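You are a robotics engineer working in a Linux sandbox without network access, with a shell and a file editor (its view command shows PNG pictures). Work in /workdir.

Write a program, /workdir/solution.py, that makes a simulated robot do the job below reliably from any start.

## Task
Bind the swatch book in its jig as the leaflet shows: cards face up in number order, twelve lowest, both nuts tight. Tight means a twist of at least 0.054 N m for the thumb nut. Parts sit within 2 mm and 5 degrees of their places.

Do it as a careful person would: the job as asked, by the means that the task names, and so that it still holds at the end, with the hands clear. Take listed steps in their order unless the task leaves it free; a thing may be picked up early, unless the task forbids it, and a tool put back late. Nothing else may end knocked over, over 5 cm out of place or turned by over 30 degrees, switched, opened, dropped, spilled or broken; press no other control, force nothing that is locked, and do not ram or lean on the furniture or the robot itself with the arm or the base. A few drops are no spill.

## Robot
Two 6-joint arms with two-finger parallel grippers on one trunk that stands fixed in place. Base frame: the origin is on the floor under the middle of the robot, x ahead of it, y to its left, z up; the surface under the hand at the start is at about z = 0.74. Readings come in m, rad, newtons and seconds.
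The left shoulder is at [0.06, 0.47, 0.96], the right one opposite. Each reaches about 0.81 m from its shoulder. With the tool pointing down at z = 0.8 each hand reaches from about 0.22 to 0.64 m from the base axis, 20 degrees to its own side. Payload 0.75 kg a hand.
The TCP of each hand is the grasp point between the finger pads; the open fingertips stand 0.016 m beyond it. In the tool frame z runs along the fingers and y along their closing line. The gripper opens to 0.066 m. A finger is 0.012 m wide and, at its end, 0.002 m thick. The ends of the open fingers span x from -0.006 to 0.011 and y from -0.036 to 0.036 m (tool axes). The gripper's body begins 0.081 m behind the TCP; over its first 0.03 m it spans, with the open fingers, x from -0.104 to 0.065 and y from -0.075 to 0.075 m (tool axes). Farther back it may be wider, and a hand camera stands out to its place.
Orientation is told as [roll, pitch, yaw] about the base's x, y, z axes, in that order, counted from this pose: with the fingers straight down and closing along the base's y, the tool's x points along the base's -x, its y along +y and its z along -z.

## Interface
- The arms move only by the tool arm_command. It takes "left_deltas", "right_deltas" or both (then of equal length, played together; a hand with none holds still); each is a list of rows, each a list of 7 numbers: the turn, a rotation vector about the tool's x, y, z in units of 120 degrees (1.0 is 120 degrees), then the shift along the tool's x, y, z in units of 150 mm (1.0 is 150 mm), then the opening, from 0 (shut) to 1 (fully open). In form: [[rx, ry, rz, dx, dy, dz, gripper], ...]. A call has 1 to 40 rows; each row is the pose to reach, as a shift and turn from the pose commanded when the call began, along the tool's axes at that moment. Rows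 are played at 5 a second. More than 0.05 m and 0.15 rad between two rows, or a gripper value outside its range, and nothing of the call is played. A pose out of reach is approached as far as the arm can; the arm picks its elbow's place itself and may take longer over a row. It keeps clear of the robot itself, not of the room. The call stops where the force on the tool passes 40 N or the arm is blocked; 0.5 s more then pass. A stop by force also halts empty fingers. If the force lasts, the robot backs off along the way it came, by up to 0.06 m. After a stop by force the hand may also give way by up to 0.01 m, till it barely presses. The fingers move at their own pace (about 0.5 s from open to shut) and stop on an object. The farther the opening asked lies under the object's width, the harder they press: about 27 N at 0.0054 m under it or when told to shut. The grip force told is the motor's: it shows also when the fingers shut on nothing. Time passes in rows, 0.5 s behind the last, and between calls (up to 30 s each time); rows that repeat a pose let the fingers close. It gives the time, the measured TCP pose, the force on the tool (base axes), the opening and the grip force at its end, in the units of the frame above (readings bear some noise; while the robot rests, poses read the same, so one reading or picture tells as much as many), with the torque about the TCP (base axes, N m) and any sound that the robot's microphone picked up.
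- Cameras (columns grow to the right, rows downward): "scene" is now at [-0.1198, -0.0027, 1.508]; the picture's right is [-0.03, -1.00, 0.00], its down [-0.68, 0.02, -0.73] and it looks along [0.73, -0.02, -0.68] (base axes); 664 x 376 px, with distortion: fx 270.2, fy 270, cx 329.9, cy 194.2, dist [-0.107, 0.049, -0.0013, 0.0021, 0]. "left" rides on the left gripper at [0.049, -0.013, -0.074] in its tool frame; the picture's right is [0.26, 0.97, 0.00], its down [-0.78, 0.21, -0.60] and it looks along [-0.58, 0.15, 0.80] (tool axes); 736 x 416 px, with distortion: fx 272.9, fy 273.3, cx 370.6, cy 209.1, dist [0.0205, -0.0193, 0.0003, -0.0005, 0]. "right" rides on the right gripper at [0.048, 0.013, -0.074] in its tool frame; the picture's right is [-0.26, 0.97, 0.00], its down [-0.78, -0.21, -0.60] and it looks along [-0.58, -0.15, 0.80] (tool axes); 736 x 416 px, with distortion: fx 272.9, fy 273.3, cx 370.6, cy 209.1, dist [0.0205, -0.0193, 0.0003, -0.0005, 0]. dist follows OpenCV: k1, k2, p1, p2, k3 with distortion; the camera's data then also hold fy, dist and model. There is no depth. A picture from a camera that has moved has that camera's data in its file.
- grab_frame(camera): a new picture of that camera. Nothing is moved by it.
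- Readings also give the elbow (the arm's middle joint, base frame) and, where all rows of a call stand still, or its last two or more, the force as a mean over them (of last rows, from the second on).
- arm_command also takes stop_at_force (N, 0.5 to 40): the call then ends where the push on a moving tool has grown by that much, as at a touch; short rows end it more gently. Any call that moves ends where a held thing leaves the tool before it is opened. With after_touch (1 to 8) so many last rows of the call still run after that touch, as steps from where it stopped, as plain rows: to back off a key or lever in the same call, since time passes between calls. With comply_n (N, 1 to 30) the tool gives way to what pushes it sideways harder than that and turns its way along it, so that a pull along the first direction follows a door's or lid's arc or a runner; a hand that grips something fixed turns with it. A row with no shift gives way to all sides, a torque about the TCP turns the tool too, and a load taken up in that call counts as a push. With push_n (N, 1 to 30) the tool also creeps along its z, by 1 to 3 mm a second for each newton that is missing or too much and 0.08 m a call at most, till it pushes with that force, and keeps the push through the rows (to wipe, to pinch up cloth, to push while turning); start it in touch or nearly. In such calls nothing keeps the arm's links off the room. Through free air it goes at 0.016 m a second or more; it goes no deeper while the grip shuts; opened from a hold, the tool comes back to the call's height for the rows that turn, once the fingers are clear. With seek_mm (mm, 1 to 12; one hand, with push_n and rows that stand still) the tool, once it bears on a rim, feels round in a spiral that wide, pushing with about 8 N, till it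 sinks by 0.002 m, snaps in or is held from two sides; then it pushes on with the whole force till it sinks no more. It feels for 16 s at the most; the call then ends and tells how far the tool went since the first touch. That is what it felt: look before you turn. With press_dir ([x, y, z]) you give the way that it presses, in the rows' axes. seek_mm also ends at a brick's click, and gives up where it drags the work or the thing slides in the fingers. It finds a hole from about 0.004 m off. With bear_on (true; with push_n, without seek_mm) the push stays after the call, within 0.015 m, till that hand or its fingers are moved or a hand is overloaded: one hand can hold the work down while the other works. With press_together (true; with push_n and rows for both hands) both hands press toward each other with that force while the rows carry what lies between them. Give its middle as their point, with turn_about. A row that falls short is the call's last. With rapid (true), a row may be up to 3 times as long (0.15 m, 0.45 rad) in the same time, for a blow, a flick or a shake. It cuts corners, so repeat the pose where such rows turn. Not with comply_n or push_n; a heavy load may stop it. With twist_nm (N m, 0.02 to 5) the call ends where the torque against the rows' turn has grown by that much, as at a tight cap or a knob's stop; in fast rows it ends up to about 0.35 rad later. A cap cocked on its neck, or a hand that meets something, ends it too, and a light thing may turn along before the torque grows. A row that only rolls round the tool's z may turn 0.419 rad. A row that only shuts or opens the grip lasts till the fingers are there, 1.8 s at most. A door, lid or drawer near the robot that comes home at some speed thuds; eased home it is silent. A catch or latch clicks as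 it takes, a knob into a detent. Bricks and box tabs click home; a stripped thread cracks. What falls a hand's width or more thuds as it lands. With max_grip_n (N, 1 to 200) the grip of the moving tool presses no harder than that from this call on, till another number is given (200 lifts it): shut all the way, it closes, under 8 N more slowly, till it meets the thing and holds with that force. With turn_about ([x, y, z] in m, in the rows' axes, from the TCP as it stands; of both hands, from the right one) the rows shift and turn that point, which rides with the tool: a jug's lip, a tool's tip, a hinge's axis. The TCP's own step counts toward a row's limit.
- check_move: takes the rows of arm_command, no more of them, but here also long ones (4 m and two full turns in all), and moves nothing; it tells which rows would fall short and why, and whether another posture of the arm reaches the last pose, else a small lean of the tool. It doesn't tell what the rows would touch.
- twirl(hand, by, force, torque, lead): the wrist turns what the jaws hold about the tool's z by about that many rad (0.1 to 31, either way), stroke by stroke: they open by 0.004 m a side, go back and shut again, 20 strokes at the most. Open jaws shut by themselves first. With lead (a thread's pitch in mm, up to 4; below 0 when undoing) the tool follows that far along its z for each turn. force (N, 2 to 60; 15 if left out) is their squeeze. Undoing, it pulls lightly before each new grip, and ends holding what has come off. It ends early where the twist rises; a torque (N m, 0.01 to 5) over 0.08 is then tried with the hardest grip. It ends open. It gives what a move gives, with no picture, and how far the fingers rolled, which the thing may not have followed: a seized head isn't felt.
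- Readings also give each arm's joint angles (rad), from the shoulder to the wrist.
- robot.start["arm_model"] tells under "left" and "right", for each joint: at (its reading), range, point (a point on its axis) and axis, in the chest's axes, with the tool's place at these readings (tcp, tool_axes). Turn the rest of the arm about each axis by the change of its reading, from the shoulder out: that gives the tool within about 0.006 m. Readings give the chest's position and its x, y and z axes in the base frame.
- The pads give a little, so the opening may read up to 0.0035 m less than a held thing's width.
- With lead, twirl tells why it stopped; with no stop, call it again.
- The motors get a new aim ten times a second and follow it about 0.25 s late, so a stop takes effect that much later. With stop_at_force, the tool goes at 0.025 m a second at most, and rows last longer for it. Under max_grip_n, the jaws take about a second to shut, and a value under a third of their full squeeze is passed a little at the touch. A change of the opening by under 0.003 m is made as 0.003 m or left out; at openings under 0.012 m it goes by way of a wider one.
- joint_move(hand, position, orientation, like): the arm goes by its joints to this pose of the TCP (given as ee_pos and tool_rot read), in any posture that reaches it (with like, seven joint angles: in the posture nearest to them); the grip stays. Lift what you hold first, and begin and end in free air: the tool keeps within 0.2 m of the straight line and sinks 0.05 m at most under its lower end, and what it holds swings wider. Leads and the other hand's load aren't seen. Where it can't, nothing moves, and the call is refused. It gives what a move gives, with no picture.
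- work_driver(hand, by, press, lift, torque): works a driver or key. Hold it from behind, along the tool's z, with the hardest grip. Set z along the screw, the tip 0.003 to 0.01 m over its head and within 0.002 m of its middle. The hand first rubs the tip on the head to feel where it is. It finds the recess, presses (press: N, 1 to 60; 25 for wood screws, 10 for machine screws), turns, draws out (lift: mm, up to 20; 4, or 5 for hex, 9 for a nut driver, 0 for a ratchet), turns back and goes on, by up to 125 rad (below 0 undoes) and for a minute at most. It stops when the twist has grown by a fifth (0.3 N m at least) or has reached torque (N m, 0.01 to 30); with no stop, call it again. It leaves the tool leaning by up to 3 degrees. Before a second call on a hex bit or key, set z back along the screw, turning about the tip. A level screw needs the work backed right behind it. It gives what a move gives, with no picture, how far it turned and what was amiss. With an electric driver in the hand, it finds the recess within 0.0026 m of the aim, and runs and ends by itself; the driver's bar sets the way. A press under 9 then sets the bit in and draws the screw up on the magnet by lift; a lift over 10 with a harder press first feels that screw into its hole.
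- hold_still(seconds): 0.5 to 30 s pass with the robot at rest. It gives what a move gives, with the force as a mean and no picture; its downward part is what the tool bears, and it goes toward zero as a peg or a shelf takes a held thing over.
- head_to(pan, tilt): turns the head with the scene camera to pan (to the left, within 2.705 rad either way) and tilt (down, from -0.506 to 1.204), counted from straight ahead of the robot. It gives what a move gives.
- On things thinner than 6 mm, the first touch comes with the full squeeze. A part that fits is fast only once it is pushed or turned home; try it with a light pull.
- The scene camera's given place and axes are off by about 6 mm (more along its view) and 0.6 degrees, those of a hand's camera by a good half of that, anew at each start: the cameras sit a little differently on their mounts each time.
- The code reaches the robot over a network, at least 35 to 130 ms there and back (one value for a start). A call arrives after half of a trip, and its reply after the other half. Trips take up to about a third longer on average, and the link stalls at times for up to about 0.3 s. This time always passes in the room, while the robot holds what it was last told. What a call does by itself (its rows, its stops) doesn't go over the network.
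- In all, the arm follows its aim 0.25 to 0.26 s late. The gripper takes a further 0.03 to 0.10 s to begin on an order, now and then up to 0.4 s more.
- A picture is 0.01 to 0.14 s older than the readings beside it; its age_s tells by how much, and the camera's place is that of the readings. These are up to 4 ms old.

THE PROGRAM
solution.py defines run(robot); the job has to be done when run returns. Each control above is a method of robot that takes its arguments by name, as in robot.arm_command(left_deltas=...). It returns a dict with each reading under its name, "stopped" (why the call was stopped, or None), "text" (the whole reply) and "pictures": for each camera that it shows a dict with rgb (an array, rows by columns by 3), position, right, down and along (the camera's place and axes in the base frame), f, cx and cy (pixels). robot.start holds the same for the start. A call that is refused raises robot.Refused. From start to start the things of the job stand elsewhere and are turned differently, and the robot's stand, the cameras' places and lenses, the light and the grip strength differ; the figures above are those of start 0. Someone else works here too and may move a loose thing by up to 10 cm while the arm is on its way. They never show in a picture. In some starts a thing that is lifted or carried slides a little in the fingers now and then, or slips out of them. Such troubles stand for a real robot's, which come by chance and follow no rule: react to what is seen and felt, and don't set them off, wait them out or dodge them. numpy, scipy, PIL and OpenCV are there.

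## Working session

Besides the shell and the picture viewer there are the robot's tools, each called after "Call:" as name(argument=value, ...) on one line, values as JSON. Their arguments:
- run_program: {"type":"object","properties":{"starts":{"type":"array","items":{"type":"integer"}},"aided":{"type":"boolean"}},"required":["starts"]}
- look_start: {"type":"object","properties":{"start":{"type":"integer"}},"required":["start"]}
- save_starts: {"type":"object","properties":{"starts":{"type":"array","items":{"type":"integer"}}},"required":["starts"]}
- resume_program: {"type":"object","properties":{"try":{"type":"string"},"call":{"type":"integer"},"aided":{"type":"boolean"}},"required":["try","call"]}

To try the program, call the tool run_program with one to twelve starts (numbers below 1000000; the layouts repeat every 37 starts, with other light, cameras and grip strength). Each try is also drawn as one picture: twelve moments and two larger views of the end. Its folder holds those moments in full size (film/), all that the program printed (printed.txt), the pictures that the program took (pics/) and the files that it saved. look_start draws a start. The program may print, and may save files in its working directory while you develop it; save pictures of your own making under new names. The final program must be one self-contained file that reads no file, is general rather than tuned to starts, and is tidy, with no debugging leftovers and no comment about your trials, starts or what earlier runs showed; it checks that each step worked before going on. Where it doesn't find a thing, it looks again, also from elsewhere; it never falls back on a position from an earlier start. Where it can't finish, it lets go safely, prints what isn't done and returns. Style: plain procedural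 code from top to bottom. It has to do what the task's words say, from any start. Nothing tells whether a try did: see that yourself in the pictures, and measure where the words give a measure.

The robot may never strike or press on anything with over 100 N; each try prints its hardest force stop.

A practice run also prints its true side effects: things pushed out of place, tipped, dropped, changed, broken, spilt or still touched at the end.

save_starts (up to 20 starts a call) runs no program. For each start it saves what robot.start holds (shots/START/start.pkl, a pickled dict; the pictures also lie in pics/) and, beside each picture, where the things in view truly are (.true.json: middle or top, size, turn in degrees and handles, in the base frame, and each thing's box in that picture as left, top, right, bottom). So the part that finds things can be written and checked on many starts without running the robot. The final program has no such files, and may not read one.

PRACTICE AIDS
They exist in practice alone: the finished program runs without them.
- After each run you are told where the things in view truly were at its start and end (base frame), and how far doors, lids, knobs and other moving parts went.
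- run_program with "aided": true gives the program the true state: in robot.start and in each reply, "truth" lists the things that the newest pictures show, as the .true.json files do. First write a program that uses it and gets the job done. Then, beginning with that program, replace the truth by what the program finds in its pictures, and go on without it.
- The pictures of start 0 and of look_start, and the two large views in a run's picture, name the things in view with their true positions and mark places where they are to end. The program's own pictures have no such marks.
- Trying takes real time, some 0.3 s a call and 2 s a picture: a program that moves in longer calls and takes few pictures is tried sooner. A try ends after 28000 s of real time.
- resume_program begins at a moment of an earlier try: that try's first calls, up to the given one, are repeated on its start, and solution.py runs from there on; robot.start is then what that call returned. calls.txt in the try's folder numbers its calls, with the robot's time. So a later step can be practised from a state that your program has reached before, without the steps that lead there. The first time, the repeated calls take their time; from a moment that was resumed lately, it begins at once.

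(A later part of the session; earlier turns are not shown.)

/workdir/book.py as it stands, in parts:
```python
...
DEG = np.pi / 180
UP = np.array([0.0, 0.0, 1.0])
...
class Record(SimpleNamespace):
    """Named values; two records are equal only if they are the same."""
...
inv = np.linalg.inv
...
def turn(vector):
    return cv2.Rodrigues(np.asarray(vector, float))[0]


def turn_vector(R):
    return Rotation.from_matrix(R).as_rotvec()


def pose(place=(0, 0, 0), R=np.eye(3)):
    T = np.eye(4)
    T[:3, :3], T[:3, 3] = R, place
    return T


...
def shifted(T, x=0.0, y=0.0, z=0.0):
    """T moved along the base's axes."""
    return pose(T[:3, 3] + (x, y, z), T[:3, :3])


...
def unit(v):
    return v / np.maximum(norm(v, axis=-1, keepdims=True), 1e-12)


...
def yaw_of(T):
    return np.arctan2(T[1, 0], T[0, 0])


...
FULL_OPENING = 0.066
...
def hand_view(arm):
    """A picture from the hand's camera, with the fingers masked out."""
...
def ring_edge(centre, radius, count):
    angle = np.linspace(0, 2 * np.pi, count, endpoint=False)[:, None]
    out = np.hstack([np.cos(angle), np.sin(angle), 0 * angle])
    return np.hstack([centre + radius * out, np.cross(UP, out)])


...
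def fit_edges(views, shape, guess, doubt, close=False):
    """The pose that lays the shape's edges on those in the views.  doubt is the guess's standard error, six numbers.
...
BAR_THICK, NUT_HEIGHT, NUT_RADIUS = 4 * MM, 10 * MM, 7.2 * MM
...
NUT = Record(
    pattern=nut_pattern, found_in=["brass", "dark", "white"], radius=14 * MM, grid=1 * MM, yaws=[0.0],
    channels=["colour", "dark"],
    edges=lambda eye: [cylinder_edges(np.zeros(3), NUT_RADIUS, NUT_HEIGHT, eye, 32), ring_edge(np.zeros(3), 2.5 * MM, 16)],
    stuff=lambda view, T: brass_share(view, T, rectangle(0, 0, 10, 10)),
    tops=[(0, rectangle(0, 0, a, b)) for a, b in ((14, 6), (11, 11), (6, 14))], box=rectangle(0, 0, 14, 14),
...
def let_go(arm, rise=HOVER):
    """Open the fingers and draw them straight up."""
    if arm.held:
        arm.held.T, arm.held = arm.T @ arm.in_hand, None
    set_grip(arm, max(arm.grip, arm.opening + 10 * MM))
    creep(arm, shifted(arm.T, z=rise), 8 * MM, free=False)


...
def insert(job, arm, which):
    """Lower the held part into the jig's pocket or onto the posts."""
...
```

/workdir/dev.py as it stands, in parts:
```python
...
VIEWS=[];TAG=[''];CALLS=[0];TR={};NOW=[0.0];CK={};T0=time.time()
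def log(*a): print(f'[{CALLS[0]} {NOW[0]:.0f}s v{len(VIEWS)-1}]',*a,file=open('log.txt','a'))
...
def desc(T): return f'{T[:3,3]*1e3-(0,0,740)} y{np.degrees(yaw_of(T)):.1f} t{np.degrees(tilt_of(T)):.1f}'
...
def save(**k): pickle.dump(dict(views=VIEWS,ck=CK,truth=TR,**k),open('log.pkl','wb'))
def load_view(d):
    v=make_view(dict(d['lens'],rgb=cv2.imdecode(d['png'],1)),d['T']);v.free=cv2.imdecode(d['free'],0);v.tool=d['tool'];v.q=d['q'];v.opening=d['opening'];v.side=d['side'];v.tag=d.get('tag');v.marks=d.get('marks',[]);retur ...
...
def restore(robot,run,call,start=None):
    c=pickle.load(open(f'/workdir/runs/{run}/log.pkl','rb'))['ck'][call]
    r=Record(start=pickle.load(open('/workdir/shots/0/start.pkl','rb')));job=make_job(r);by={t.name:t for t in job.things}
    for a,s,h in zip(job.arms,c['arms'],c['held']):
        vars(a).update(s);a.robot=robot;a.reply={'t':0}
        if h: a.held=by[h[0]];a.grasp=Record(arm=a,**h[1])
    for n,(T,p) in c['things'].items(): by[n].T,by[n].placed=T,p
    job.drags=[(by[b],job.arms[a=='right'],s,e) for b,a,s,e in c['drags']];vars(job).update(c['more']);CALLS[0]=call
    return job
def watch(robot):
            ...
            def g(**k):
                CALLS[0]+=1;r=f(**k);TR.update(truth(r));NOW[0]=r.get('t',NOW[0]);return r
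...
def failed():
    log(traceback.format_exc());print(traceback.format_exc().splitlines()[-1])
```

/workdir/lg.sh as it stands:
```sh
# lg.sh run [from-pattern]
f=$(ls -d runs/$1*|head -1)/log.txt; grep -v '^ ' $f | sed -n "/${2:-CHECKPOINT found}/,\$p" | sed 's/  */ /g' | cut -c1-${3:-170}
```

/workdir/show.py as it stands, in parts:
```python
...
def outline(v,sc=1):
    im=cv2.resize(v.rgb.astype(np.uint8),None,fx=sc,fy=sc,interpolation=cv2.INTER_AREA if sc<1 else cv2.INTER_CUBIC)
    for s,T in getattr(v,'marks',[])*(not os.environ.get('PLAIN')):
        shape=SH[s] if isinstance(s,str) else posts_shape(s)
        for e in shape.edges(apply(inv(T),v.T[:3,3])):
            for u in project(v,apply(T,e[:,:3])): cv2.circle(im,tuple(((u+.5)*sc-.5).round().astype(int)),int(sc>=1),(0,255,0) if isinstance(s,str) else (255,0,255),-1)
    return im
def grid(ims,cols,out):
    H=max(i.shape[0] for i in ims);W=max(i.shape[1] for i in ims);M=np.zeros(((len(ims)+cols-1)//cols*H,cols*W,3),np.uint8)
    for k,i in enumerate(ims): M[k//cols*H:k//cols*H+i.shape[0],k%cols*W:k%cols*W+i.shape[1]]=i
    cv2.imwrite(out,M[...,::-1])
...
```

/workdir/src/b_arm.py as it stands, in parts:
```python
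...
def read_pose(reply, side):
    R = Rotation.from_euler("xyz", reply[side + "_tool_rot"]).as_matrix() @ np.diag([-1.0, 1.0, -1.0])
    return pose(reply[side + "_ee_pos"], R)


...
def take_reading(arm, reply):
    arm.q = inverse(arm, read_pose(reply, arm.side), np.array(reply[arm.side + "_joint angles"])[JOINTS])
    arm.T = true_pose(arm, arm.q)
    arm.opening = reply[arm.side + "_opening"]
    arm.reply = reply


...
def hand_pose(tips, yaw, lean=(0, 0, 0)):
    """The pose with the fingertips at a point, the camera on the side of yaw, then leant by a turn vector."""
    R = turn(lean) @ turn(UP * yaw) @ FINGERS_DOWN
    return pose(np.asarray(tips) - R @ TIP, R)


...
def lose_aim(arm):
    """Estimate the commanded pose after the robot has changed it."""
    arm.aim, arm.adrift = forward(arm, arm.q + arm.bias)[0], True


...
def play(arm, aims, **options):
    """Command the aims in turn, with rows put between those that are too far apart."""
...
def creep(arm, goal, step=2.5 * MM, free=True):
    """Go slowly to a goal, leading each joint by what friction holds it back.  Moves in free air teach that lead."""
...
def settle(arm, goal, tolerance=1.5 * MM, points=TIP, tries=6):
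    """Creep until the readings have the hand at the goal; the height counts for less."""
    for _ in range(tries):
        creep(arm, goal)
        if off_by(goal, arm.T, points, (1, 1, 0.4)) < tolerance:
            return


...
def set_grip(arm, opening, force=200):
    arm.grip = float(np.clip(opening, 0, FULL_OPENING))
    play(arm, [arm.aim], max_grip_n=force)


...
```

Call:
resume_program(try="017_start27", call=903, aided=true)

```text
start 27: the program ran to its end; ended at 1781 s after 59 calls; force stops 0; side effects: swatch bar is still touched; picture: runs/021_start27/film.png
truly, at the start (base frame, m): binding jig middle [0.435, 0.06, 0.757], turned -90.0 degrees; back cover middle [0.56, -0.378, 0.77], turned 173.0 degrees; lemon yellow swatch card middle [0.474, 0.285, 0.755], turned -87.0 degrees; ochre swatch card middle [0.395, -0.127, 0.755], turned -92.0 degrees; orange swatch card middle [0.302, 0.426, 0.755], turned -87.0 degrees; scarlet swatch card middle [0.556, 0.29, 0.755], turned -87.0 degrees; rose swatch card middle [0.47, -0.28, 0.755], turned -92.0 degrees; violet swatch card middle [0.384, 0.43, 0.755], turned -87.0 degrees; ultramarine swatch card middle [0.388, -0.276, 0.755], turned -92.0 degrees; turquoise swatch card middle [0.466, 0.435, 0.755], turned -87.0 degrees; sap green swatch card middle [0.311, 0.276, 0.755], turned -87.0 degrees; burnt sienna swatch card middle [0.477, -0.13, 0.755], turned -92.0 degrees; slate grey swatch card middle [0.548, 0.439, 0.755], turned -87.0 degrees; lamp black swatch card middle [0.393, 0.28, 0.755], turned -87.0 degrees; front cover middle [0.559, -0.134, 0.755], turned -92.0 degrees; spine bar middle [0.281, 0.1, 0.742], turned -161.0 degrees
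truly, at the end (base frame, m): binding jig middle [0.403, 0.066, 0.757], turned -95.0 degrees; back cover middle [0.403, 0.066, 0.795], turned -95.0 degrees; lemon yellow swatch card middle [0.403, 0.067, 0.804], turned -95.0 degrees; ochre swatch card middle [0.403, 0.067, 0.801], turned -95.0 degrees; orange swatch card middle [0.403, 0.067, 0.798], turned -95.0 degrees; scarlet swatch card middle [0.403, 0.067, 0.795], turned -95.0 degrees; rose swatch card middle [0.403, 0.067, 0.793], turned -95.0 degrees; violet swatch card middle [0.404, 0.066, 0.79], turned -95.0 degrees; ultramarine swatch card middle [0.404, 0.066, 0.787], turned -95.0 degrees; turquoise swatch card middle [0.404, 0.066, 0.784], turned -95.0 degrees; sap green swatch card middle [0.403, 0.066, 0.781], turned -95.0 degrees; burnt sienna swatch card middle [0.403, 0.066, 0.778], turned -95.0 degrees; lamp black swatch card middle [0.403, 0.066, 0.772], turned -95.0 degrees; front cover middle [0.401, 0.066, 0.807], turned -98.0 degrees; spine bar middle [0.409, 0.12, 0.811], turned -98.0 degrees; thumb nut middle [0.39, 0.121, 0.824], turned -21.0 degrees
```

```bash
cd /workdir; sh lg.sh 021 plan 420
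```

```text
[903 0s v-1] plan aim [ 1.76 -3.47 20. -1.81 -1.3 -0.02] [-0.05 -1.2 -0.21 0.47 0.58 -0.27]
[905 1573s v-1] renewed [ 1.47 -1.92 6.08 -0.52 -0.42 0.05] left_force: [0.1, -0.1, 2.0] | left_ft_torque: [0.06, -0.03, 0.0] | left_opening: 0.0658
[905 1573s v-1] plan aim [-4.94 4.06 -8.5 -1.76 0.41 -1.3 ] [-0.18 1.43 -1.31 0.07 -0.33 1.04]
[907 1574s v-1] renewed [ 0.37 -0.23 2.18 -0.17 -0.51 -0.14] right_force: [4.0, -0.3, 2.4] | right_ft_torque: [-0.08, 0.12, -0.06] | right_opening: 0.0654
[907 1574s v-1] plan [ 453.07 -384.26 10.57] y-0.4 t1.0 None
[907 1574s v-1] TAKE first nut right cost1.4 lean25 at [ 0. 0. -5.51] w14 o28
[910 1584s v0] sight first nut True s0.82/0.82/1.00 [ 453.05 -384.39 10.12] y-0.4 t0.4 d [-0.02 -0.12 -0.45] 
[914 1589s v0] lower 1 [-0.54 0.43 -0.36]
[915 1591s v0] held [-0.19 -0.06 -0.34] open 14.2
[918 1598s v1] inhand s1.00/1.00/0.53 d [-3.22 -0.9 4.72] [-0.16 -1.07 0.07] open 14.2 F13.5
[922 1603s v1] lower 1 [-1.31 -2.48 -2.17]
[925 1606s v2] sight first nut True s0.94/0.94/1.00 [414.8 53.86 75.56] y92.0 t0.4 d [-2.08 -1.17 -0.48] 
[925 1606s v2] plan [414.8 53.86 75.56] y92.0 t0.4 9.518259265484206e-05
[925 1606s v2] TAKE first nut left cost0.0 lean0 at [ 2.68 2.25 -7.5 ] w14 o28
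[928 1615s v3] sight first nut True s0.87/0.87/0.85 [412.09 49.94 78.07] y0.1 t5.0 d [-2.71 -3.92 2.52] 
[928 1615s v3] TAKE first nut left cost0.0 lean0 at [-1.75 3.03 -7.5 ] w14 o28
[930 1618s v4] sight first nut True s1.00/1.00/1.00 [413.19 49.22 78.01] y-0.1 t5.0 d [ 1.1 -0.72 -0.06] 
[938 1628s v4] lower 2 [-0.55 1.63 1.3 ]
[939 1630s v4] held [-1.79 -2.41 0.73] open 14.0
[942 1632s v5] inhand s0.63/0.63/0.35 d [-2.37 0.52 -0.25] [ 0.16 -0.27 -0. ] open 14.0 F14.4
[942 1632s v5] posts d [-1.05 -0.47 -0.13] y93.0
[942 1632s v5] nut in hand [-1.13 0.52 8.57]
[951 1642s v5] settle 6 calls [ 0.57 -0.08 0.04]
[951 1642s v5] CHECKPOINT lined real 181s
[953 1645s v5] lower 2 [ 0.46 -0.14 2.72]
[954 1645s v6] left_force: [-4.6, 4.2, 10.6] | left_ft_torque: [0.2, 0.08, 0.02] | left_opening: 0.014 | left joints allow a turn about the tool's z of: [2.793, -3.142] [386.85 119.33 90.12] y3.2 t0.3
[954 1645s v6] CHECKPOINT lowered real 204s
[955 1660s v6] 3.0 left_force: [1.4, -1.8, 0.2] | left_ft_torque: [0.02, 0.09, -0.09] | left_opening: 0.023 | fingers rolled: 0.716 | strokes: 2 | stopped: the twist at the wrist rose to the torque asked for [387.22 117.66 88.07] y-62.9 t0.6 [ 46.23 32.87 85.85 2.22 60.24 -77.1 ]
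[957 1673s v7] 12 left_force: [0.3, 0.2, 1.1] | left_ft_torque: [-0.04, -0.03, -0.01] | left_opening: 0.0232 | fingers rolled: 0.349 | strokes: 2 | stopped: the twist at the wrist rose to the torque asked for [386.45 119.5 88.1 ] y-108.3 t0.0 [ 46.25 32.83 85.91 1.87 60.39 -122.22]
[959 1738s v8] 20 left_force: [0.0, -0.2, -0.4] | left_ft_torque: [-0.04, -0.1, 0.01] | left_opening: 0.0658 | fingers rolled: 0.541 | strokes: 3 | stopped: the twist at the wrist rose to the torque asked for [389.15 118.93 78.17] y-126.3 t0.9 [ 46.24 34.64 84.78 1.43 60.37 -140.09]
[961 1781s v9] 20 left_force: [3.7, -2.1, 1.4] | left_ft_torque: [0.08, 0.06, 0.26] | left_opening: 0.0283 | fingers rolled: 0.017 | strokes: 3 | stopped: the arm has no room for the strokes [393.06 122.95 78.36] y-158.5 t1.6 [ 45.96 34.68 84.68 0.57 60.44 -172.14]
```

```bash
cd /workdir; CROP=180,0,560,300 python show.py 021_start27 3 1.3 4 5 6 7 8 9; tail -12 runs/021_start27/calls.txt
```

```text
951 1642.0 s arm_command
952 1643.9 s arm_command
953 1645.2 s arm_command
954 1645.4 s grab_frame
955 1659.8 s twirl
956 1660.0 s grab_frame
957 1672.6 s twirl
958 1672.7 s grab_frame
959 1737.5 s twirl
960 1737.7 s grab_frame
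961 1780.9 s twirl
962 1781.0 s grab_frame
```

View /workdir/pics/m.png

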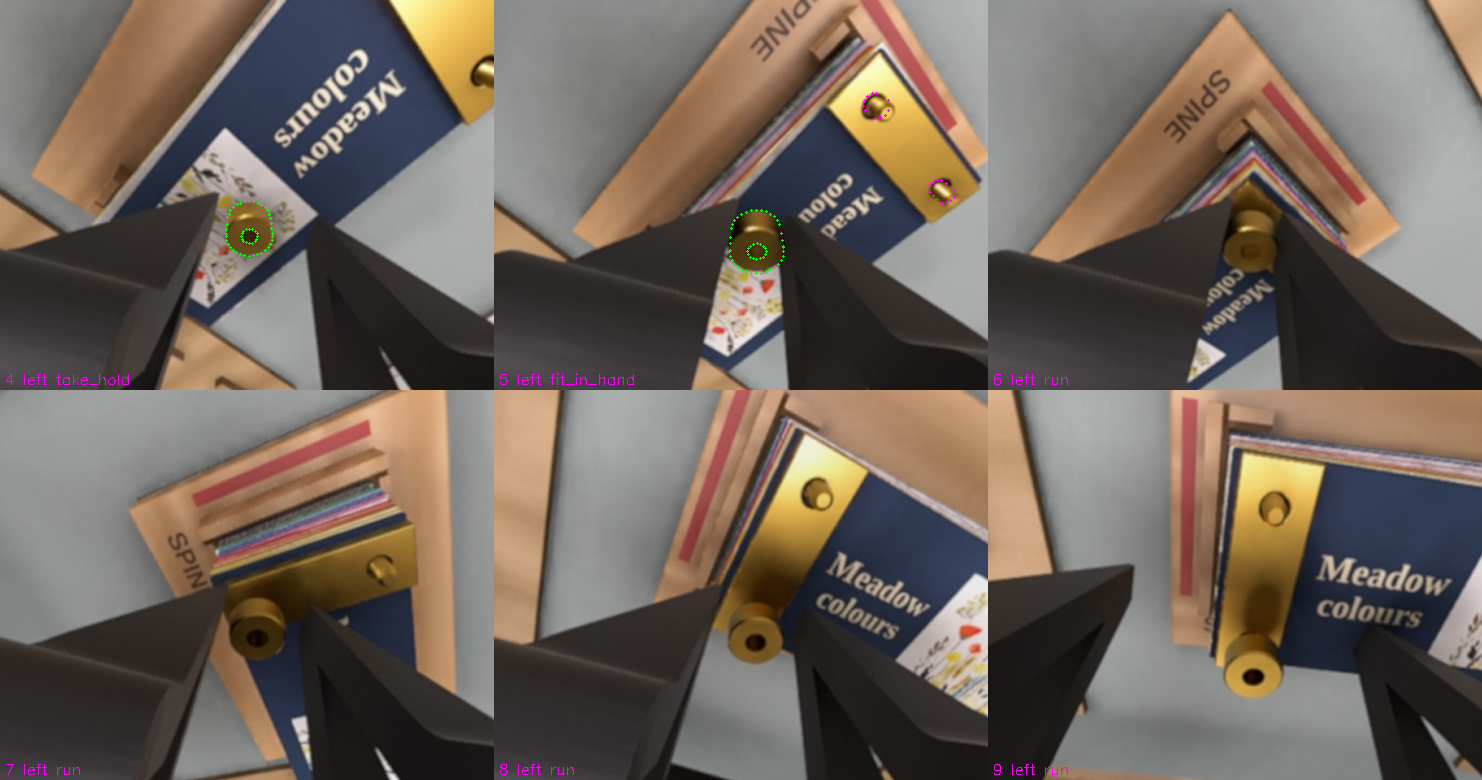

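```bash
cd /workdir && cat > solution.py <<'EOF'
import sys,os
sys.path.insert(0,'/workdir')
from dev import *
def st(arm,tag=''):
    r=arm.reply;log(tag,'F',r['left_force'],'M',r['left_ft_torque'],'o',r['left_opening'],'g',r['left_gripper_force'],arm.T[:3,3]*1e3-(0,0,740),f'j6 {np.degrees(arm.q[5]):.1f} lag {np.degrees(turn_vector((inv(read_pose(r,arm.side))@arm.aim)[:3,:3]))[2]:.2f}')
def roll(arm,a,dz=0,**k):
    n=int(abs(a)/.139)+1;play(arm,[arm.aim@pose(UP*dz*i/n,turn(UP*a*i/n)) for i in range(1,n+1)],**k)
def nutfit(job,arm,nut,T):
    v=hand_view(arm);f=fit_edges([v],NUT,T,np.r_[.7e-3,.7e-3,3e-3,.01,.01,.1],True);VIEWS[-1]['marks'].append(('NUT',f.T));log('nut',desc(f.T),f.support,f.seen);return f.T
def run(robot):
    watch(robot);job=restore(robot,'021_start27',954);arm=job.arms[0];nut=arm.held
    try:
        for a in job.arms: take_reading(a,robot.start)
        st(arm,'begin');T=arm.T@arm.in_hand
        for k in range(6): roll(arm,.4);st(arm)
        for s in range(3):
            set_grip(arm,.026,15);st(arm,'open');T=nutfit(job,arm,nut,T)
            roll(arm,-5.2);st(arm,'back');T=nutfit(job,arm,nut,T)
            set_grip(arm,0,15);st(arm,'shut')
            for k in range(4): roll(arm,1.3);st(arm)
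        set_grip(arm,.026,15);st(arm,'open');T=nutfit(job,arm,nut,T)
    except Exception:
        failed()
    finally:
        save()
EOF
```

```text
(no output)
```

Call:
resume_program(try="021_start27", call=954, aided=true)

```text
start 27: the program ran to its end; ended at 1721 s after 35 calls; force stops 0; side effects: none; picture: runs/022_start27/film.png
truly, at the start (base frame, m): binding jig middle [0.435, 0.06, 0.757], turned -90.0 degrees; back cover middle [0.56, -0.378, 0.77], turned 173.0 degrees; lemon yellow swatch card middle [0.474, 0.285, 0.755], turned -87.0 degrees; ochre swatch card middle [0.395, -0.127, 0.755], turned -92.0 degrees; orange swatch card middle [0.302, 0.426, 0.755], turned -87.0 degrees; scarlet swatch card middle [0.556, 0.29, 0.755], turned -87.0 degrees; rose swatch card middle [0.47, -0.28, 0.755], turned -92.0 degrees; violet swatch card middle [0.384, 0.43, 0.755], turned -87.0 degrees; ultramarine swatch card middle [0.388, -0.276, 0.755], turned -92.0 degrees; turquoise swatch card middle [0.466, 0.435, 0.755], turned -87.0 degrees; sap green swatch card middle [0.311, 0.276, 0.755], turned -87.0 degrees; burnt sienna swatch card middle [0.477, -0.13, 0.755], turned -92.0 degrees; slate grey swatch card middle [0.548, 0.439, 0.755], turned -87.0 degrees; lamp black swatch card middle [0.393, 0.28, 0.755], turned -87.0 degrees; front cover middle [0.559, -0.134, 0.755], turned -92.0 degrees; spine bar middle [0.281, 0.1, 0.742], turned -161.0 degrees
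truly, at the end (base frame, m): binding jig middle [0.408, 0.067, 0.757], turned -87.0 degrees; back cover middle [0.407, 0.068, 0.795], turned -88.0 degrees; lemon yellow swatch card middle [0.407, 0.067, 0.804], turned -88.0 degrees; ochre swatch card middle [0.408, 0.067, 0.801], turned -87.0 degrees; orange swatch card middle [0.407, 0.067, 0.798], turned -87.0 degrees; scarlet swatch card middle [0.407, 0.067, 0.795], turned -87.0 degrees; rose swatch card middle [0.407, 0.067, 0.793], turned -87.0 degrees; violet swatch card middle [0.408, 0.067, 0.79], turned -87.0 degrees; ultramarine swatch card middle [0.408, 0.067, 0.787], turned -88.0 degrees; turquoise swatch card middle [0.408, 0.067, 0.784], turned -87.0 degrees; sap green swatch card middle [0.407, 0.067, 0.781], turned -87.0 degrees; burnt sienna swatch card middle [0.407, 0.067, 0.778], turned -87.0 degrees; slate grey swatch card middle [0.408, 0.067, 0.775], turned -87.0 degrees; lamp black swatch card middle [0.408, 0.067, 0.772], turned -87.0 degrees; front cover middle [0.407, 0.067, 0.807], turned -88.0 degrees; spine bar middle [0.404, 0.121, 0.811], turned -88.0 degrees
```

```bash
cd /workdir; sh lg.sh 022 begin 220
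```

```text
[954 0s v-1] begin F [-4.5, 4.7, 10.8] M [0.18, 0.11, 0.02] o 0.014 g 14.6 [385.56 119.87 99.09] j6 -10.5 lag 0.18
[955 1647s v-1] F [-5.0, 5.9, 6.6] M [-0.08, 0.0, 0.16] o 0.0142 g 14.5 [387.22 119.76 96.37] j6 -33.3 lag 0.52
[956 1648s v-1] F [-3.9, 3.7, 6.5] M [-0.07, -0.02, 0.11] o 0.014 g 14.3 [387.32 119.66 96.18] j6 -56.2 lag 0.58
[957 1649s v-1] F [-5.8, 6.2, 4.4] M [-0.08, -0.04, 0.11] o 0.014 g 14.5 [387.42 119.57 96.17] j6 -79.1 lag 0.60
[958 1650s v-1] F [0.6, 0.9, 8.1] M [0.13, 0.01, 0.07] o 0.014 g 14.8 [387.62 119.46 95.98] j6 -102.2 lag 0.37
[959 1652s v-1] F [-1.5, 1.1, 6.2] M [0.1, -0.06, 0.1] o 0.014 g 14.5 [387.71 119.36 95.87] j6 -125.2 lag 0.32
[960 1653s v-1] F [-4.6, 4.5, 3.7] M [-0.1, -0.05, 0.08] o 0.014 g 14.4 [387.71 119.35 95.88] j6 -147.9 lag 0.58
[961 1655s v-1] open F [2.6, -1.5, 1.0] M [0.02, 0.09, -0.01] o 0.026 g 0.0 [388.21 118.95 96.08] j6 -148.0 lag 0.47
[962 1655s v0] nut [386.49 119.3 88.09] y3.7 t0.3 0.9788359788359788 1.0
[963 1663s v0] back F [-0.7, 1.9, 0.1] M [-0.03, -0.01, -0.11] o 0.026 g 0.0 [386.92 120.76 90.71] j6 149.2 lag -0.28
[964 1663s v1] nut [387.26 119.83 88.45] y4.6 t0.3 0.8287337662337663 1.0
[965 1665s v1] shut F [-2.0, 0.3, 0.0] M [-0.02, -0.07, -0.02] o 0.014 g 15.1 [386.72 120.77 90.71] j6 149.2 lag -0.22
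[966 1668s v1] F [-2.2, 1.1, 0.3] M [-0.04, -0.12, 0.09] o 0.014 g 14.5 [387.81 120.44 90.61] j6 75.4 lag 0.43
[967 1671s v1] F [0.3, -0.7, 0.0] M [0.02, -0.14, 0.11] o 0.014 g 15.1 [387.49 118.84 90.39] j6 1.0 lag 0.41
[968 1673s v1] F [1.4, -1.8, -0.1] M [-0.12, 0.0, 0.15] o 0.014 g 14.4 [386.1 118.85 90.29] j6 -73.0 lag 0.82
[969 1676s v1] F [-2.6, 1.4, 0.0] M [-0.07, -0.13, 0.11] o 0.014 g 13.9 [385.92 119.66 90.01] j6 -147.9 lag 0.42
[970 1677s v1] open F [-2.1, 3.4, -0.3] M [-0.03, -0.07, 0.0] o 0.026 g 0.1 [385.53 120.07 90.11] j6 -148.1 lag 0.20
[971 1677s v2] nut [386.94 119.43 88.45] y4.6 t0.3 0.8549682875264271 0.9821428571428571
[972 1686s v2] back F [3.2, -4.8, 0.9] M [0.05, -0.01, -0.08] o 0.0258 g 0.1 [384.6 116.43 89.78] j6 149.3 lag -0.68
[973 1686s v3] nut [387.19 119.72 88.97] y5.0 t0.4 0.7301136363636364 0.7857142857142857
[974 1687s v3] shut F [1.7, -1.0, 1.1] M [0.09, 0.03, -0.14] o 0.0139 g 14.3 [386.71 118.93 90.41] j6 149.6 lag -0.17
[975 1690s v3] F [1.1, -1.7, 3.2] M [-0.01, -0.09, 0.12] o 0.0139 g 14.5 [385.92 119.46 90.01] j6 75.6 lag 0.43
[976 1693s v3] F [-1.5, 2.4, 2.7] M [-0.11, -0.02, 0.14] o 0.014 g 14.2 [386.62 120.46 89.91] j6 1.1 lag 0.54
[977 1695s v3] F [-1.7, 2.9, 0.2] M [-0.03, -0.19, 0.08] o 0.014 g 14.4 [387.31 120.75 89.91] j6 -73.4 lag 0.59
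[978 1698s v3] F [-3.0, 1.8, 0.0] M [-0.01, -0.15, 0.08] o 0.014 g 14.4 [387. 120.25 89.99] j6 -147.9 lag 0.59
[979 1699s v3] open F [-1.7, 1.6, -1.2] M [-0.01, -0.1, 0.06] o 0.026 g 0.1 [386.91 120.56 90.01] j6 -148.4 lag 0.08
[980 1699s v4] nut [387.05 120.18 88.93] y5.4 t0.4 0.6574675324675325 1.0
[981 1708s v4] back F [2.5, -1.9, -0.6] M [0.05, 0.06, -0.07] o 0.026 g 0.1 [386.2 119.16 90.09] j6 148.9 lag -0.56
[982 1708s v5] nut [386.43 119.86 88.75] y5.3 t0.5 0.7564935064935066 1.0
[983 1709s v5] shut F [-0.9, -0.3, 0.9] M [-0.02, -0.09, -0.13] o 0.014 g 14.2 [386.4 119.35 89.99] j6 149.1 lag -0.45
[984 1712s v5] F [-2.8, 2.6, 0.3] M [-0.09, -0.13, 0.11] o 0.014 g 14.5 [385.62 119.56 90.01] j6 75.7 lag 0.55
[985 1715s v5] F [2.8, -3.3, 3.1] M [0.09, 0.11, 0.14] o 0.0139 g 14.0 [386.5 120.36 89.9 ] j6 1.3 lag 0.82
[986 1717s v5] F [-4.5, 5.4, -0.5] M [-0.04, -0.18, 0.08] o 0.014 g 13.9 [387.51 120.66 90.01] j6 -73.5 lag 0.48
[987 1720s v5] F [-2.5, 1.1, 0.4] M [-0.06, -0.16, 0.1] o 0.014 g 14.3 [387.71 120.05 90.31] j6 -147.9 lag 0.59
[988 1721s v5] open F [-2.3, 2.0, 0.2] M [-0.02, -0.08, 0.07] o 0.026 g 0.0 [387.71 120.86 90.41] j6 -148.0 lag 0.54
[989 1721s v6] nut [386.35 120.27 87.37] y5.5 t0.5 0.8173701298701299 1.0
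```

```bash
cd /workdir; CROP=280,110,460,290 python show.py 022_start27 4 2 0:7; ls start0/pics shots/0/pics | head -20
```

```text
shots/0/pics:
000_left.json
000_left.png
000_left.true.json
000_right.json
000_right.png
000_right.true.json
000_scene.json
000_scene.png
000_scene.true.json

start0/pics:
000_left.json
000_left.png
000_right.json
000_right.png
000_scene.json
000_scene.png
```

View /workdir/pics/m.png

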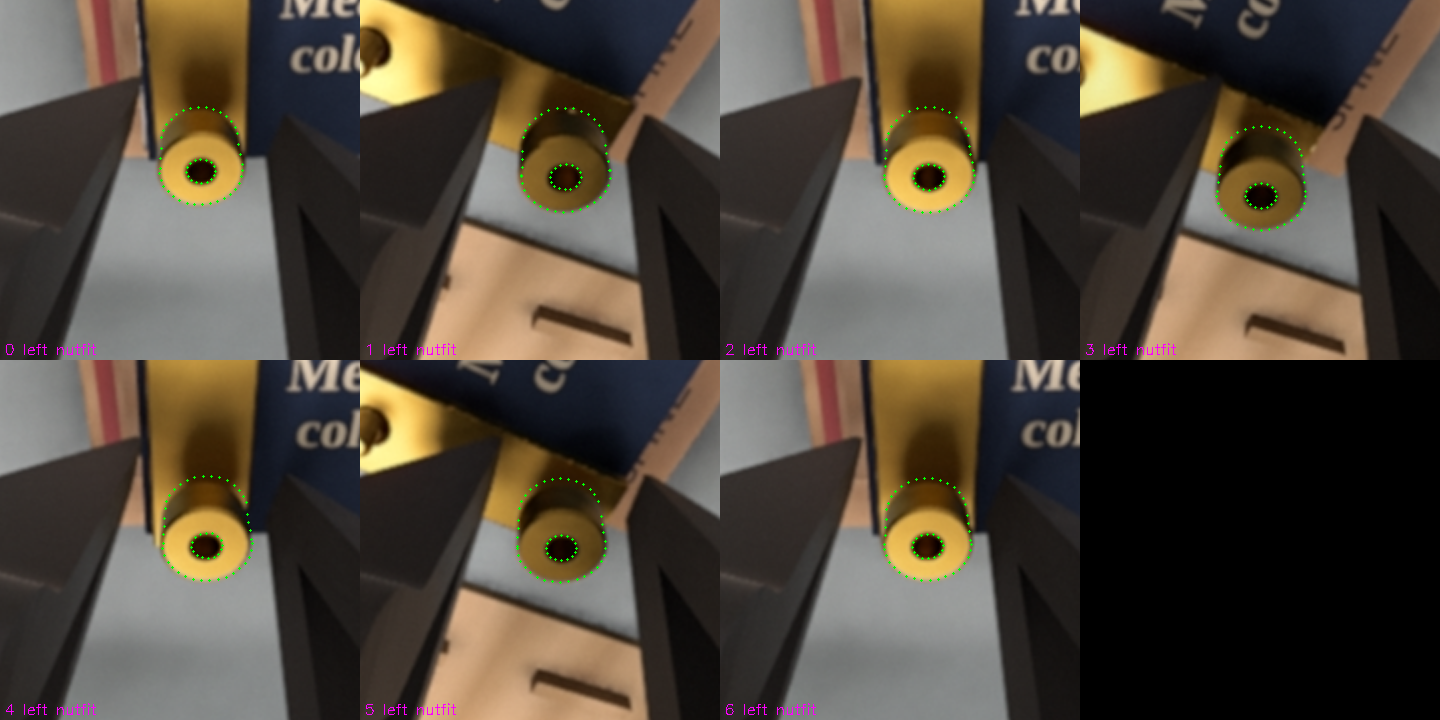

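```bash
cd /workdir && cat > t11.py <<'EOF'
from dev import *
L=pickle.load(open(f'runs/{sys.argv[1]}/log.pkl','rb'))
V=[load_view(d) for d in L['views']]
TOP=Record(channels=['colour','dark'],edges=lambda eye:[ring_edge(np.zeros(3),NUT_RADIUS,32),ring_edge(np.zeros(3),2.5e-3,16)])
def ray(v):
    f=fit_edges([v],TOP,v.marks[0][1],np.r_[2e-3,2e-3,3e-3,.01,.01,.1],True);return v.T[:3,3],unit(f.T[:3,3]-v.T[:3,3]),f
for a in range(len(V)-1):
    (p,u,f),(q,w,g)=ray(V[a]),ray(V[a+1])
    t=np.linalg.lstsq(np.c_[u,-w],q-p,rcond=None)[0]
    print(a,(p+t[0]*u)*1e3-(0,0,740),(q+t[1]*w)*1e3-(0,0,740),'single',f.T[2,3]*1e3-740,g.T[2,3]*1e3-740)
EOF
python t11.py 022_start27
```

```text
0 [387.55 119.35  89.63] [387.79 119.24  89.47] single 87.37681933450267 88.70218259729506
1 [387.71 119.37  89.26] [387.57 119.44  89.35] single 88.70218259729506 87.23373328313062
2 [387.53 119.43  89.29] [387.34 119.53  89.42] single 87.23373328313062 88.46907718249633
3 [386.95 120.29  88.27] [386.58 120.48  88.52] single 88.46907718249633 87.6561064469928
4 [386.02 120.45  87.75] [385.96 120.48  87.79] single 87.6561064469928 88.11057954704904
5 [385.94 120.52  87.73] [386.36 120.31  87.44] single 88.11057954704904 86.48562382062403
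```

```bash
cd /workdir; cat > solution.py <<'EOF'
import sys,os
sys.path.insert(0,'/workdir')
from dev import *
def st(arm,tag=''):
    r=arm.reply;log(tag,'F',r['left_force'],'Mz',r['left_ft_torque'][2],'g',r['left_gripper_force'],arm.T[:3,3]*1e3-(0,0,740),f'j6 {np.degrees(arm.q[5]):.1f} lag {np.degrees(turn_vector((inv(read_pose(r,arm.side))@arm.aim)[:3,:3]))[2]:.2f}',[k for k in r if 'sound' in k or 'hear' in k])
def roll(arm,a):
    n=int(abs(a)/.41)+1
    take_reading(arm,arm.robot.arm_command(left_deltas=[[0,0,float(a*i/n/(120*DEG)),0,0,0,arm.grip/FULL_OPENING] for i in range(1,n+1)]))
    arm.aim=arm.aim@pose(R=turn(UP*a))
    if arm.reply['stopped']: log(arm.reply['stopped'])
def nutfit(job,arm,nut,T):
    v=hand_view(arm);f=fit_edges([v],NUT,T,np.r_[2e-3,2e-3,.5e-3,.01,.01,.1],True);VIEWS[-1]['marks'].append(('NUT',f.T));log('nut',desc(f.T),f'{f.support:.2f}');return f.T
def run(robot):
    watch(robot);job=restore(robot,'021_start27',954);arm=job.arms[0];nut=arm.held
    try:
        for a in job.arms: take_reading(a,robot.start)
        st(arm,'begin');T=arm.T@arm.in_hand
        roll(arm,2.6);st(arm);top=.8293
        for s in range(13):
            set_grip(arm,.026,15)
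            roll(arm,-5.5);T[2,3]=top;T=nutfit(job,arm,nut,T)
            goal=hand_pose((0,0,0),yaw_of(arm.T));goal[:3,3]=*T[:2,3],.813+.0035+.0155
            settle(arm,goal,1.0e-3,tries=3)
            set_grip(arm,0,15 if s<11 else 200)
            m=[]
            for k in range(3): roll(arm,5.5/3);m.append(arm.reply['left_ft_torque'][2])
            st(arm,f'stroke {s} {m}');top=max(.823,top-.0007)
        set_grip(arm,.026,15);T=nutfit(job,arm,nut,T)
        let_go(arm)
    except Exception:
        failed()
    finally:
        save()
EOF
```

```text
(no output)
```

Call:
resume_program(try="021_start27", call=954, aided=true)

```text
start 27: the program ran to its end; ended at 1832 s after 125 calls; force stops 0; side effects: none; picture: runs/023_start27/film.png
truly, at the start (base frame, m): binding jig middle [0.435, 0.06, 0.757], turned -90.0 degrees; back cover middle [0.56, -0.378, 0.77], turned 173.0 degrees; lemon yellow swatch card middle [0.474, 0.285, 0.755], turned -87.0 degrees; ochre swatch card middle [0.395, -0.127, 0.755], turned -92.0 degrees; orange swatch card middle [0.302, 0.426, 0.755], turned -87.0 degrees; scarlet swatch card middle [0.556, 0.29, 0.755], turned -87.0 degrees; rose swatch card middle [0.47, -0.28, 0.755], turned -92.0 degrees; violet swatch card middle [0.384, 0.43, 0.755], turned -87.0 degrees; ultramarine swatch card middle [0.388, -0.276, 0.755], turned -92.0 degrees; turquoise swatch card middle [0.466, 0.435, 0.755], turned -87.0 degrees; sap green swatch card middle [0.311, 0.276, 0.755], turned -87.0 degrees; burnt sienna swatch card middle [0.477, -0.13, 0.755], turned -92.0 degrees; slate grey swatch card middle [0.548, 0.439, 0.755], turned -87.0 degrees; lamp black swatch card middle [0.393, 0.28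, 0.755], turned -87.0 degrees; front cover middle [0.559, -0.134, 0.755], turned -92.0 degrees; spine bar middle [0.281, 0.1, 0.742], turned -161.0 degrees
truly, at the end (base frame, m): binding jig middle [0.428, 0.05, 0.757], turned -98.0 degrees; back cover middle [0.428, 0.05, 0.795], turned -98.0 degrees; lemon yellow swatch card middle [0.428, 0.049, 0.804], turned -98.0 degrees; ochre swatch card middle [0.428, 0.049, 0.801], turned -98.0 degrees; orange swatch card middle [0.428, 0.05, 0.798], turned -98.0 degrees; scarlet swatch card middle [0.428, 0.05, 0.795], turned -98.0 degrees; rose swatch card middle [0.428, 0.05, 0.793], turned -98.0 degrees; ultramarine swatch card middle [0.428, 0.049, 0.787], turned -98.0 degrees; turquoise swatch card middle [0.428, 0.049, 0.784], turned -98.0 degrees; sap green swatch card middle [0.427, 0.05, 0.781], turned -98.0 degrees; burnt sienna swatch card middle [0.427, 0.05, 0.778], turned -98.0 degrees; slate grey swatch card middle [0.428, 0.049, 0.775], turned -98.0 degrees; lamp black swatch card middle [0.428, 0.05, 0.772], turned -98.0 degrees; front cover middle [0.43, 0.049, 0.807], turned -96.0 degrees; spine bar middle [0.435, 0.103, 0.811], turned -96.0 degrees; thumb nut middle [0.417, 0.105, 0.819], turned 40.0 degrees
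```

```bash
cd /workdir; sh lg.sh 023 begin 220
```

```text
[954 0s v-1] begin F [-5.4, 4.6, 10.6] Mz 0.02 g 14.4 [385.75 119.87 98.98] j6 -10.6 lag 0.17 []
[955 1648s v-1] F [-3.7, 3.6, 5.4] Mz 0.1 g 14.8 [387.62 119.24 96.18] j6 -159.0 lag 0.74 []
[958 1653s v0] nut [387.2 119.36 89.3 ] y3.5 t0.5 0.78
[959 1654s v0] settle 1 calls [ 0.11 -0.74 0.17]
[963 1660s v0] stroke 0 [0.11, 0.05, 0.11] F [-2.9, 2.8, 0.6] Mz 0.11 g 14.5 [388.86 119.64 92.16] j6 -160.3 lag 0.72 []
[966 1664s v1] nut [388.27 119.63 88.59] y3.2 t0.5 0.76
[967 1666s v1] settle 1 calls [0.55 0.75 0.37]
[971 1672s v1] stroke 1 [0.16, 0.14, 0.12] F [-1.9, 2.1, 0.4] Mz 0.12 g 14.6 [384.46 122.39 90.73] j6 -160.7 lag 0.69 []
[974 1676s v2] nut [388.24 118.1 87.87] y3.3 t0.5 0.22
[977 1679s v2] settle 3 calls [0.23 0.38 0.27]
[981 1685s v2] stroke 2 [0.09, 0.09, 0.12] F [0.7, -1.4, 0.0] Mz 0.12 g 13.2 [388.67 119.84 90.88] j6 -161.5 lag 0.79 []
[984 1690s v3] nut [388.33 117.49 87.17] y3.7 t0.5 0.23
[986 1692s v3] settle 2 calls [ 0.16 0.28 -1.03]
[990 1699s v3] stroke 3 [0.14, 0.09, 0.1] F [0.1, -1.1, 0.4] Mz 0.1 g 14.4 [390.47 116.12 93.35] j6 -162.7 lag 0.45 []
[993 1704s v4] nut [389.98 117.99 86.48] y4.0 t0.6 0.77
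[996 1707s v4] settle 3 calls [ 0.02 -0.76 0.27]
[1000 1713s v4] stroke 4 [0.11, 0.09, 0.12] F [1.9, -2.2, 0.0] Mz 0.12 g 14.8 [389.27 117.73 91.57] j6 -163.4 lag 0.69 []
[1003 1718s v5] nut [388.94 117.85 85.84] y3.8 t0.6 0.72
[1004 1719s v5] settle 1 calls [-0.62 0.12 0.07]
[1008 1725s v5] stroke 5 [0.13, 0.07, 0.09] F [1.6, -1.0, -0.3] Mz 0.09 g 14.0 [390.47 117.84 91.57] j6 -164.2 lag 0.73 []
[1011 1729s v6] nut [389.45 118.63 85.15] y3.7 t0.7 0.76
[1013 1731s v6] settle 2 calls [-0.77 -0.17 -0.95]
[1017 1737s v6] stroke 6 [0.08, 0.12, 0.21] F [0.8, -0.1, 2.1] Mz 0.21 g 14.2 [390.15 117.76 91.14] j6 -165.3 lag 1.21 []
[1020 1742s v7] nut [390. 118. 84.39] y3.3 t0.7 0.78
[1021 1743s v7] settle 1 calls [0.44 0.18 0.48]
[1024 1749s v7] stopped in row 5 (left hand): the held thing left the tool; the commanded pose is now the measured one
[1025 1750s v7] stroke 7 [0.17, 0.03, 0.12] F [2.5, -3.7, 0.2] Mz 0.12 g 23.8 [395.68 125.42 93.62] j6 -165.9 lag 2.10 []
[1028 1755s v8] nut [389.99 118.6 83.72] y3.3 t0.7 0.14
[1031 1760s v8] settle 3 calls [-7.18 -4.89 1.84]
[1035 1767s v8] stroke 8 [0.06, 0.12, 0.1] F [-0.1, -0.5, 1.7] Mz 0.1 g 7.2 [400.83 132.7 82.78] j6 -167.7 lag 1.70 []
[1038 1771s v9] nut [390.98 118.32 82.97] y3.3 t0.7 0.24
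[1041 1777s v9] settle 3 calls [ 1.5 3.84 -1.82]
[1045 1784s v9] stroke 9 [0.05, 0.05, 0.08] F [2.3, -2.3, -2.6] Mz 0.08 g 5.8 [391.49 122.76 91.4 ] j6 -167.4 lag 1.58 []
[1048 1788s v10] nut [390.96 117.9 82.99] y3.3 t0.7 0.08
[1051 1792s v10] settle 3 calls [-0.72 -0.67 0.25]
[1055 1799s v10] stroke 10 [0.08, 0.1, 0.08] F [4.3, -4.6, -1.5] Mz 0.08 g 5.5 [389.56 116.85 93.04] j6 -167.9 lag 1.96 []
[1058 1803s v11] nut [390.77 117.89 83. ] y3.3 t0.7 0.08
[1061 1808s v11] settle 3 calls [ 0.32 -0.12 -0.83]
[1065 1814s v11] stroke 11 [0.07, 0.06, 0.11] F [4.0, -4.7, -2.3] Mz 0.11 g 22.7 [387.41 116.36 92.47] j6 -168.7 lag 2.07 []
[1068 1818s v12] nut [391.08 117.89 83. ] y3.3 t0.7 0.09
[1071 1822s v12] settle 3 calls [8.61 7.55 0.17]
[1075 1828s v12] stroke 12 [0.06, 0.08, 0.08] F [1.5, -1.1, -2.2] Mz 0.08 g 23.6 [402.02 124.79 93.69] j6 -170.6 lag 1.65 []
[1077 1830s v13] nut [391.03 117.89 83. ] y3.3 t0.7 0.08
```

```bash
cd /workdir; python - <<'EOF'
s=open('solution.py').read()
s=s[:s.index("        st(arm,'begin')")]+'''        lose_aim(arm);arm.grip=0
        take_reading(arm,robot.arm_command(left_deltas=[[0]*7],max_grip_n=200));st(arm,'begin')
        for k in range(13): roll(arm,.4);st(arm,arm.opening)
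        take_reading(arm,robot.arm_command(left_deltas=[[0]*6+[.4]]));arm.grip=.026;hand_view(arm)
        roll(arm,-3);arm.grip=0
        take_reading(arm,robot.arm_command(left_deltas=[[0]*7],max_grip_n=200));st(arm,'again')
        for k in range(5): roll(arm,.15);st(arm,arm.opening)
        take_reading(arm,robot.arm_command(left_deltas=[[0]*6+[.4]]));arm.grip=.026;hand_view(arm)
        creep(arm,shifted(arm.T,z=.04),.008)
    except Exception:
        failed()
    finally:
        save()
'''
open('solution.py','w').write(s)
EOF
```

```text
(no output)
```

Call:
resume_program(try="023_start27", call=1013, aided=true)

```text
start 27: the program ran to its end; ended at 1756 s after 26 calls; force stops 0; side effects: none; picture: runs/024_start27/film.png
truly, at the start (base frame, m): binding jig middle [0.435, 0.06, 0.757], turned -90.0 degrees; back cover middle [0.56, -0.378, 0.77], turned 173.0 degrees; lemon yellow swatch card middle [0.474, 0.285, 0.755], turned -87.0 degrees; ochre swatch card middle [0.395, -0.127, 0.755], turned -92.0 degrees; orange swatch card middle [0.302, 0.426, 0.755], turned -87.0 degrees; scarlet swatch card middle [0.556, 0.29, 0.755], turned -87.0 degrees; rose swatch card middle [0.47, -0.28, 0.755], turned -92.0 degrees; violet swatch card middle [0.384, 0.43, 0.755], turned -87.0 degrees; ultramarine swatch card middle [0.388, -0.276, 0.755], turned -92.0 degrees; turquoise swatch card middle [0.466, 0.435, 0.755], turned -87.0 degrees; sap green swatch card middle [0.311, 0.276, 0.755], turned -87.0 degrees; burnt sienna swatch card middle [0.477, -0.13, 0.755], turned -92.0 degrees; slate grey swatch card middle [0.548, 0.439, 0.755], turned -87.0 degrees; lamp black swatch card middle [0.393, 0.28, 0.755],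 turned -87.0 degrees; front cover middle [0.559, -0.134, 0.755], turned -92.0 degrees; spine bar middle [0.281, 0.1, 0.742], turned -161.0 degrees
truly, at the end (base frame, m): binding jig middle [0.409, 0.065, 0.757], turned -89.0 degrees; back cover middle [0.409, 0.065, 0.795], turned -89.0 degrees; lemon yellow swatch card middle [0.409, 0.065, 0.804], turned -89.0 degrees; ochre swatch card middle [0.409, 0.065, 0.801], turned -89.0 degrees; orange swatch card middle [0.409, 0.065, 0.798], turned -89.0 degrees; scarlet swatch card middle [0.409, 0.065, 0.795], turned -89.0 degrees; rose swatch card middle [0.409, 0.065, 0.793], turned -89.0 degrees; violet swatch card middle [0.41, 0.065, 0.79], turned -89.0 degrees; ultramarine swatch card middle [0.41, 0.065, 0.787], turned -89.0 degrees; turquoise swatch card middle [0.41, 0.065, 0.784], turned -89.0 degrees; sap green swatch card middle [0.409, 0.065, 0.781], turned -89.0 degrees; burnt sienna swatch card middle [0.409, 0.065, 0.778], turned -89.0 degrees; slate grey swatch card middle [0.409, 0.065, 0.775], turned -89.0 degrees; lamp black swatch card middle [0.409, 0.065, 0.772], turned -89.0 degrees; front cover middle [0.409, 0.065, 0.807], turned -89.0 degrees; spine bar middle [0.408, 0.119, 0.811], turned -89.0 degrees
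```

```bash
cd /workdir; sh lg.sh 024 begin 220
```

```text
[955 1732s v-1] begin F [-4.8, 3.8, 2.1] Mz -0.02 g 30.4 [389.26 118.46 91.15] j6 148.7 lag -0.07 []
[956 1733s v-1] 0.0139 F [-2.2, 2.8, 2.7] Mz 0.12 g 29.9 [389.45 118.55 91.14] j6 126.4 lag 0.63 []
[957 1734s v-1] 0.0139 F [-2.4, 2.5, 0.6] Mz 0.08 g 30.0 [389.55 118.56 91.14] j6 103.4 lag 0.53 []
[958 1735s v-1] 0.0139 F [-5.2, 5.1, 1.1] Mz 0.12 g 29.9 [389.74 118.45 91.04] j6 80.4 lag 0.48 []
[959 1736s v-1] 0.0139 F [-2.6, 1.7, -0.6] Mz 0.15 g 30.1 [389.66 118.46 91.05] j6 58.0 lag 0.95 []
[960 1737s v-1] 0.0139 F [-3.9, 3.7, 0.2] Mz 0.06 g 30.0 [389.65 118.36 90.95] j6 34.8 lag 0.65 []
[961 1738s v-1] 0.0139 F [0.1, 0.3, 0.2] Mz 0.12 g 30.4 [389.65 118.25 90.94] j6 11.9 lag 0.63 []
[962 1738s v-1] 0.0139 F [-1.7, 0.9, 1.2] Mz 0.2 g 29.9 [389.55 118.06 90.95] j6 -10.8 lag 0.85 []
[963 1739s v-1] 0.0138 F [-3.2, 3.1, 1.3] Mz 0.17 g 30.1 [389.56 117.66 90.94] j6 -33.5 lag 1.08 []
[964 1740s v-1] 0.0139 F [-2.0, 0.8, 1.3] Mz 0.22 g 30.2 [389.66 117.75 90.95] j6 -56.5 lag 0.92 []
[965 1741s v-1] 0.0138 F [-2.2, 2.0, 0.9] Mz 0.31 g 30.2 [389.66 117.76 90.95] j6 -79.2 lag 1.22 []
[966 1742s v-1] 0.0138 F [-5.0, 4.4, 0.0] Mz 0.19 g 30.2 [389.57 117.86 91.05] j6 -102.6 lag 0.71 []
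[967 1743s v-1] 0.0138 F [-2.4, 1.8, 0.8] Mz 0.18 g 29.7 [389.67 118.06 91.06] j6 -125.1 lag 1.06 []
[968 1744s v-1] 0.0139 F [-0.4, 1.0, 0.6] Mz 0.23 g 29.7 [390.57 118.15 90.96] j6 -148.1 lag 0.98 []
[972 1748s v0] again F [-0.4, 0.6, 3.4] Mz -0.11 g 30.2 [389.97 117.96 91.06] j6 22.4 lag -0.39 []
[973 1749s v0] 0.0137 F [-0.3, 0.6, 1.8] Mz 0.21 g 30.4 [390.45 117.85 90.84] j6 14.8 lag 0.69 []
[974 1750s v0] 0.0139 F [-3.4, 3.4, 0.0] Mz 0.27 g 30.3 [389.87 118.16 90.96] j6 6.7 lag 1.10 []
[975 1751s v0] 0.0138 F [-2.7, 1.9, 1.0] Mz 0.11 g 30.4 [390.44 117.45 90.84] j6 -2.5 lag 0.62 []
[976 1752s v0] 0.0137 F [-3.7, 4.0, -0.5] Mz 0.26 g 30.1 [389.97 117.96 90.95] j6 -10.6 lag 1.03 []
[977 1753s v0] 0.0138 F [-3.0, 2.0, -0.2] Mz 0.22 g 29.9 [390.25 117.45 90.84] j6 -19.5 lag 0.73 []
```

```bash
cd /workdir
python - <<'EOF'
from show import *
ims=[]
for run,k in (('017_start27',152),('017_start27',159),('017_start20',104),('017_start20',135),('017_start0',71),('017_start0',138)):
    L=pickle.load(open(f'runs/{run}/log.pkl','rb'));v=load_view(L['views'][k]);im=outline(v,1)[:340,110:630].copy();cv2.putText(im,f'{run} {k}',(4,330),0,.5,(255,0,255),1);ims.append(im)
grid(ims,3,'pics/m.png')
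EOF
```

```text
(no output)
```

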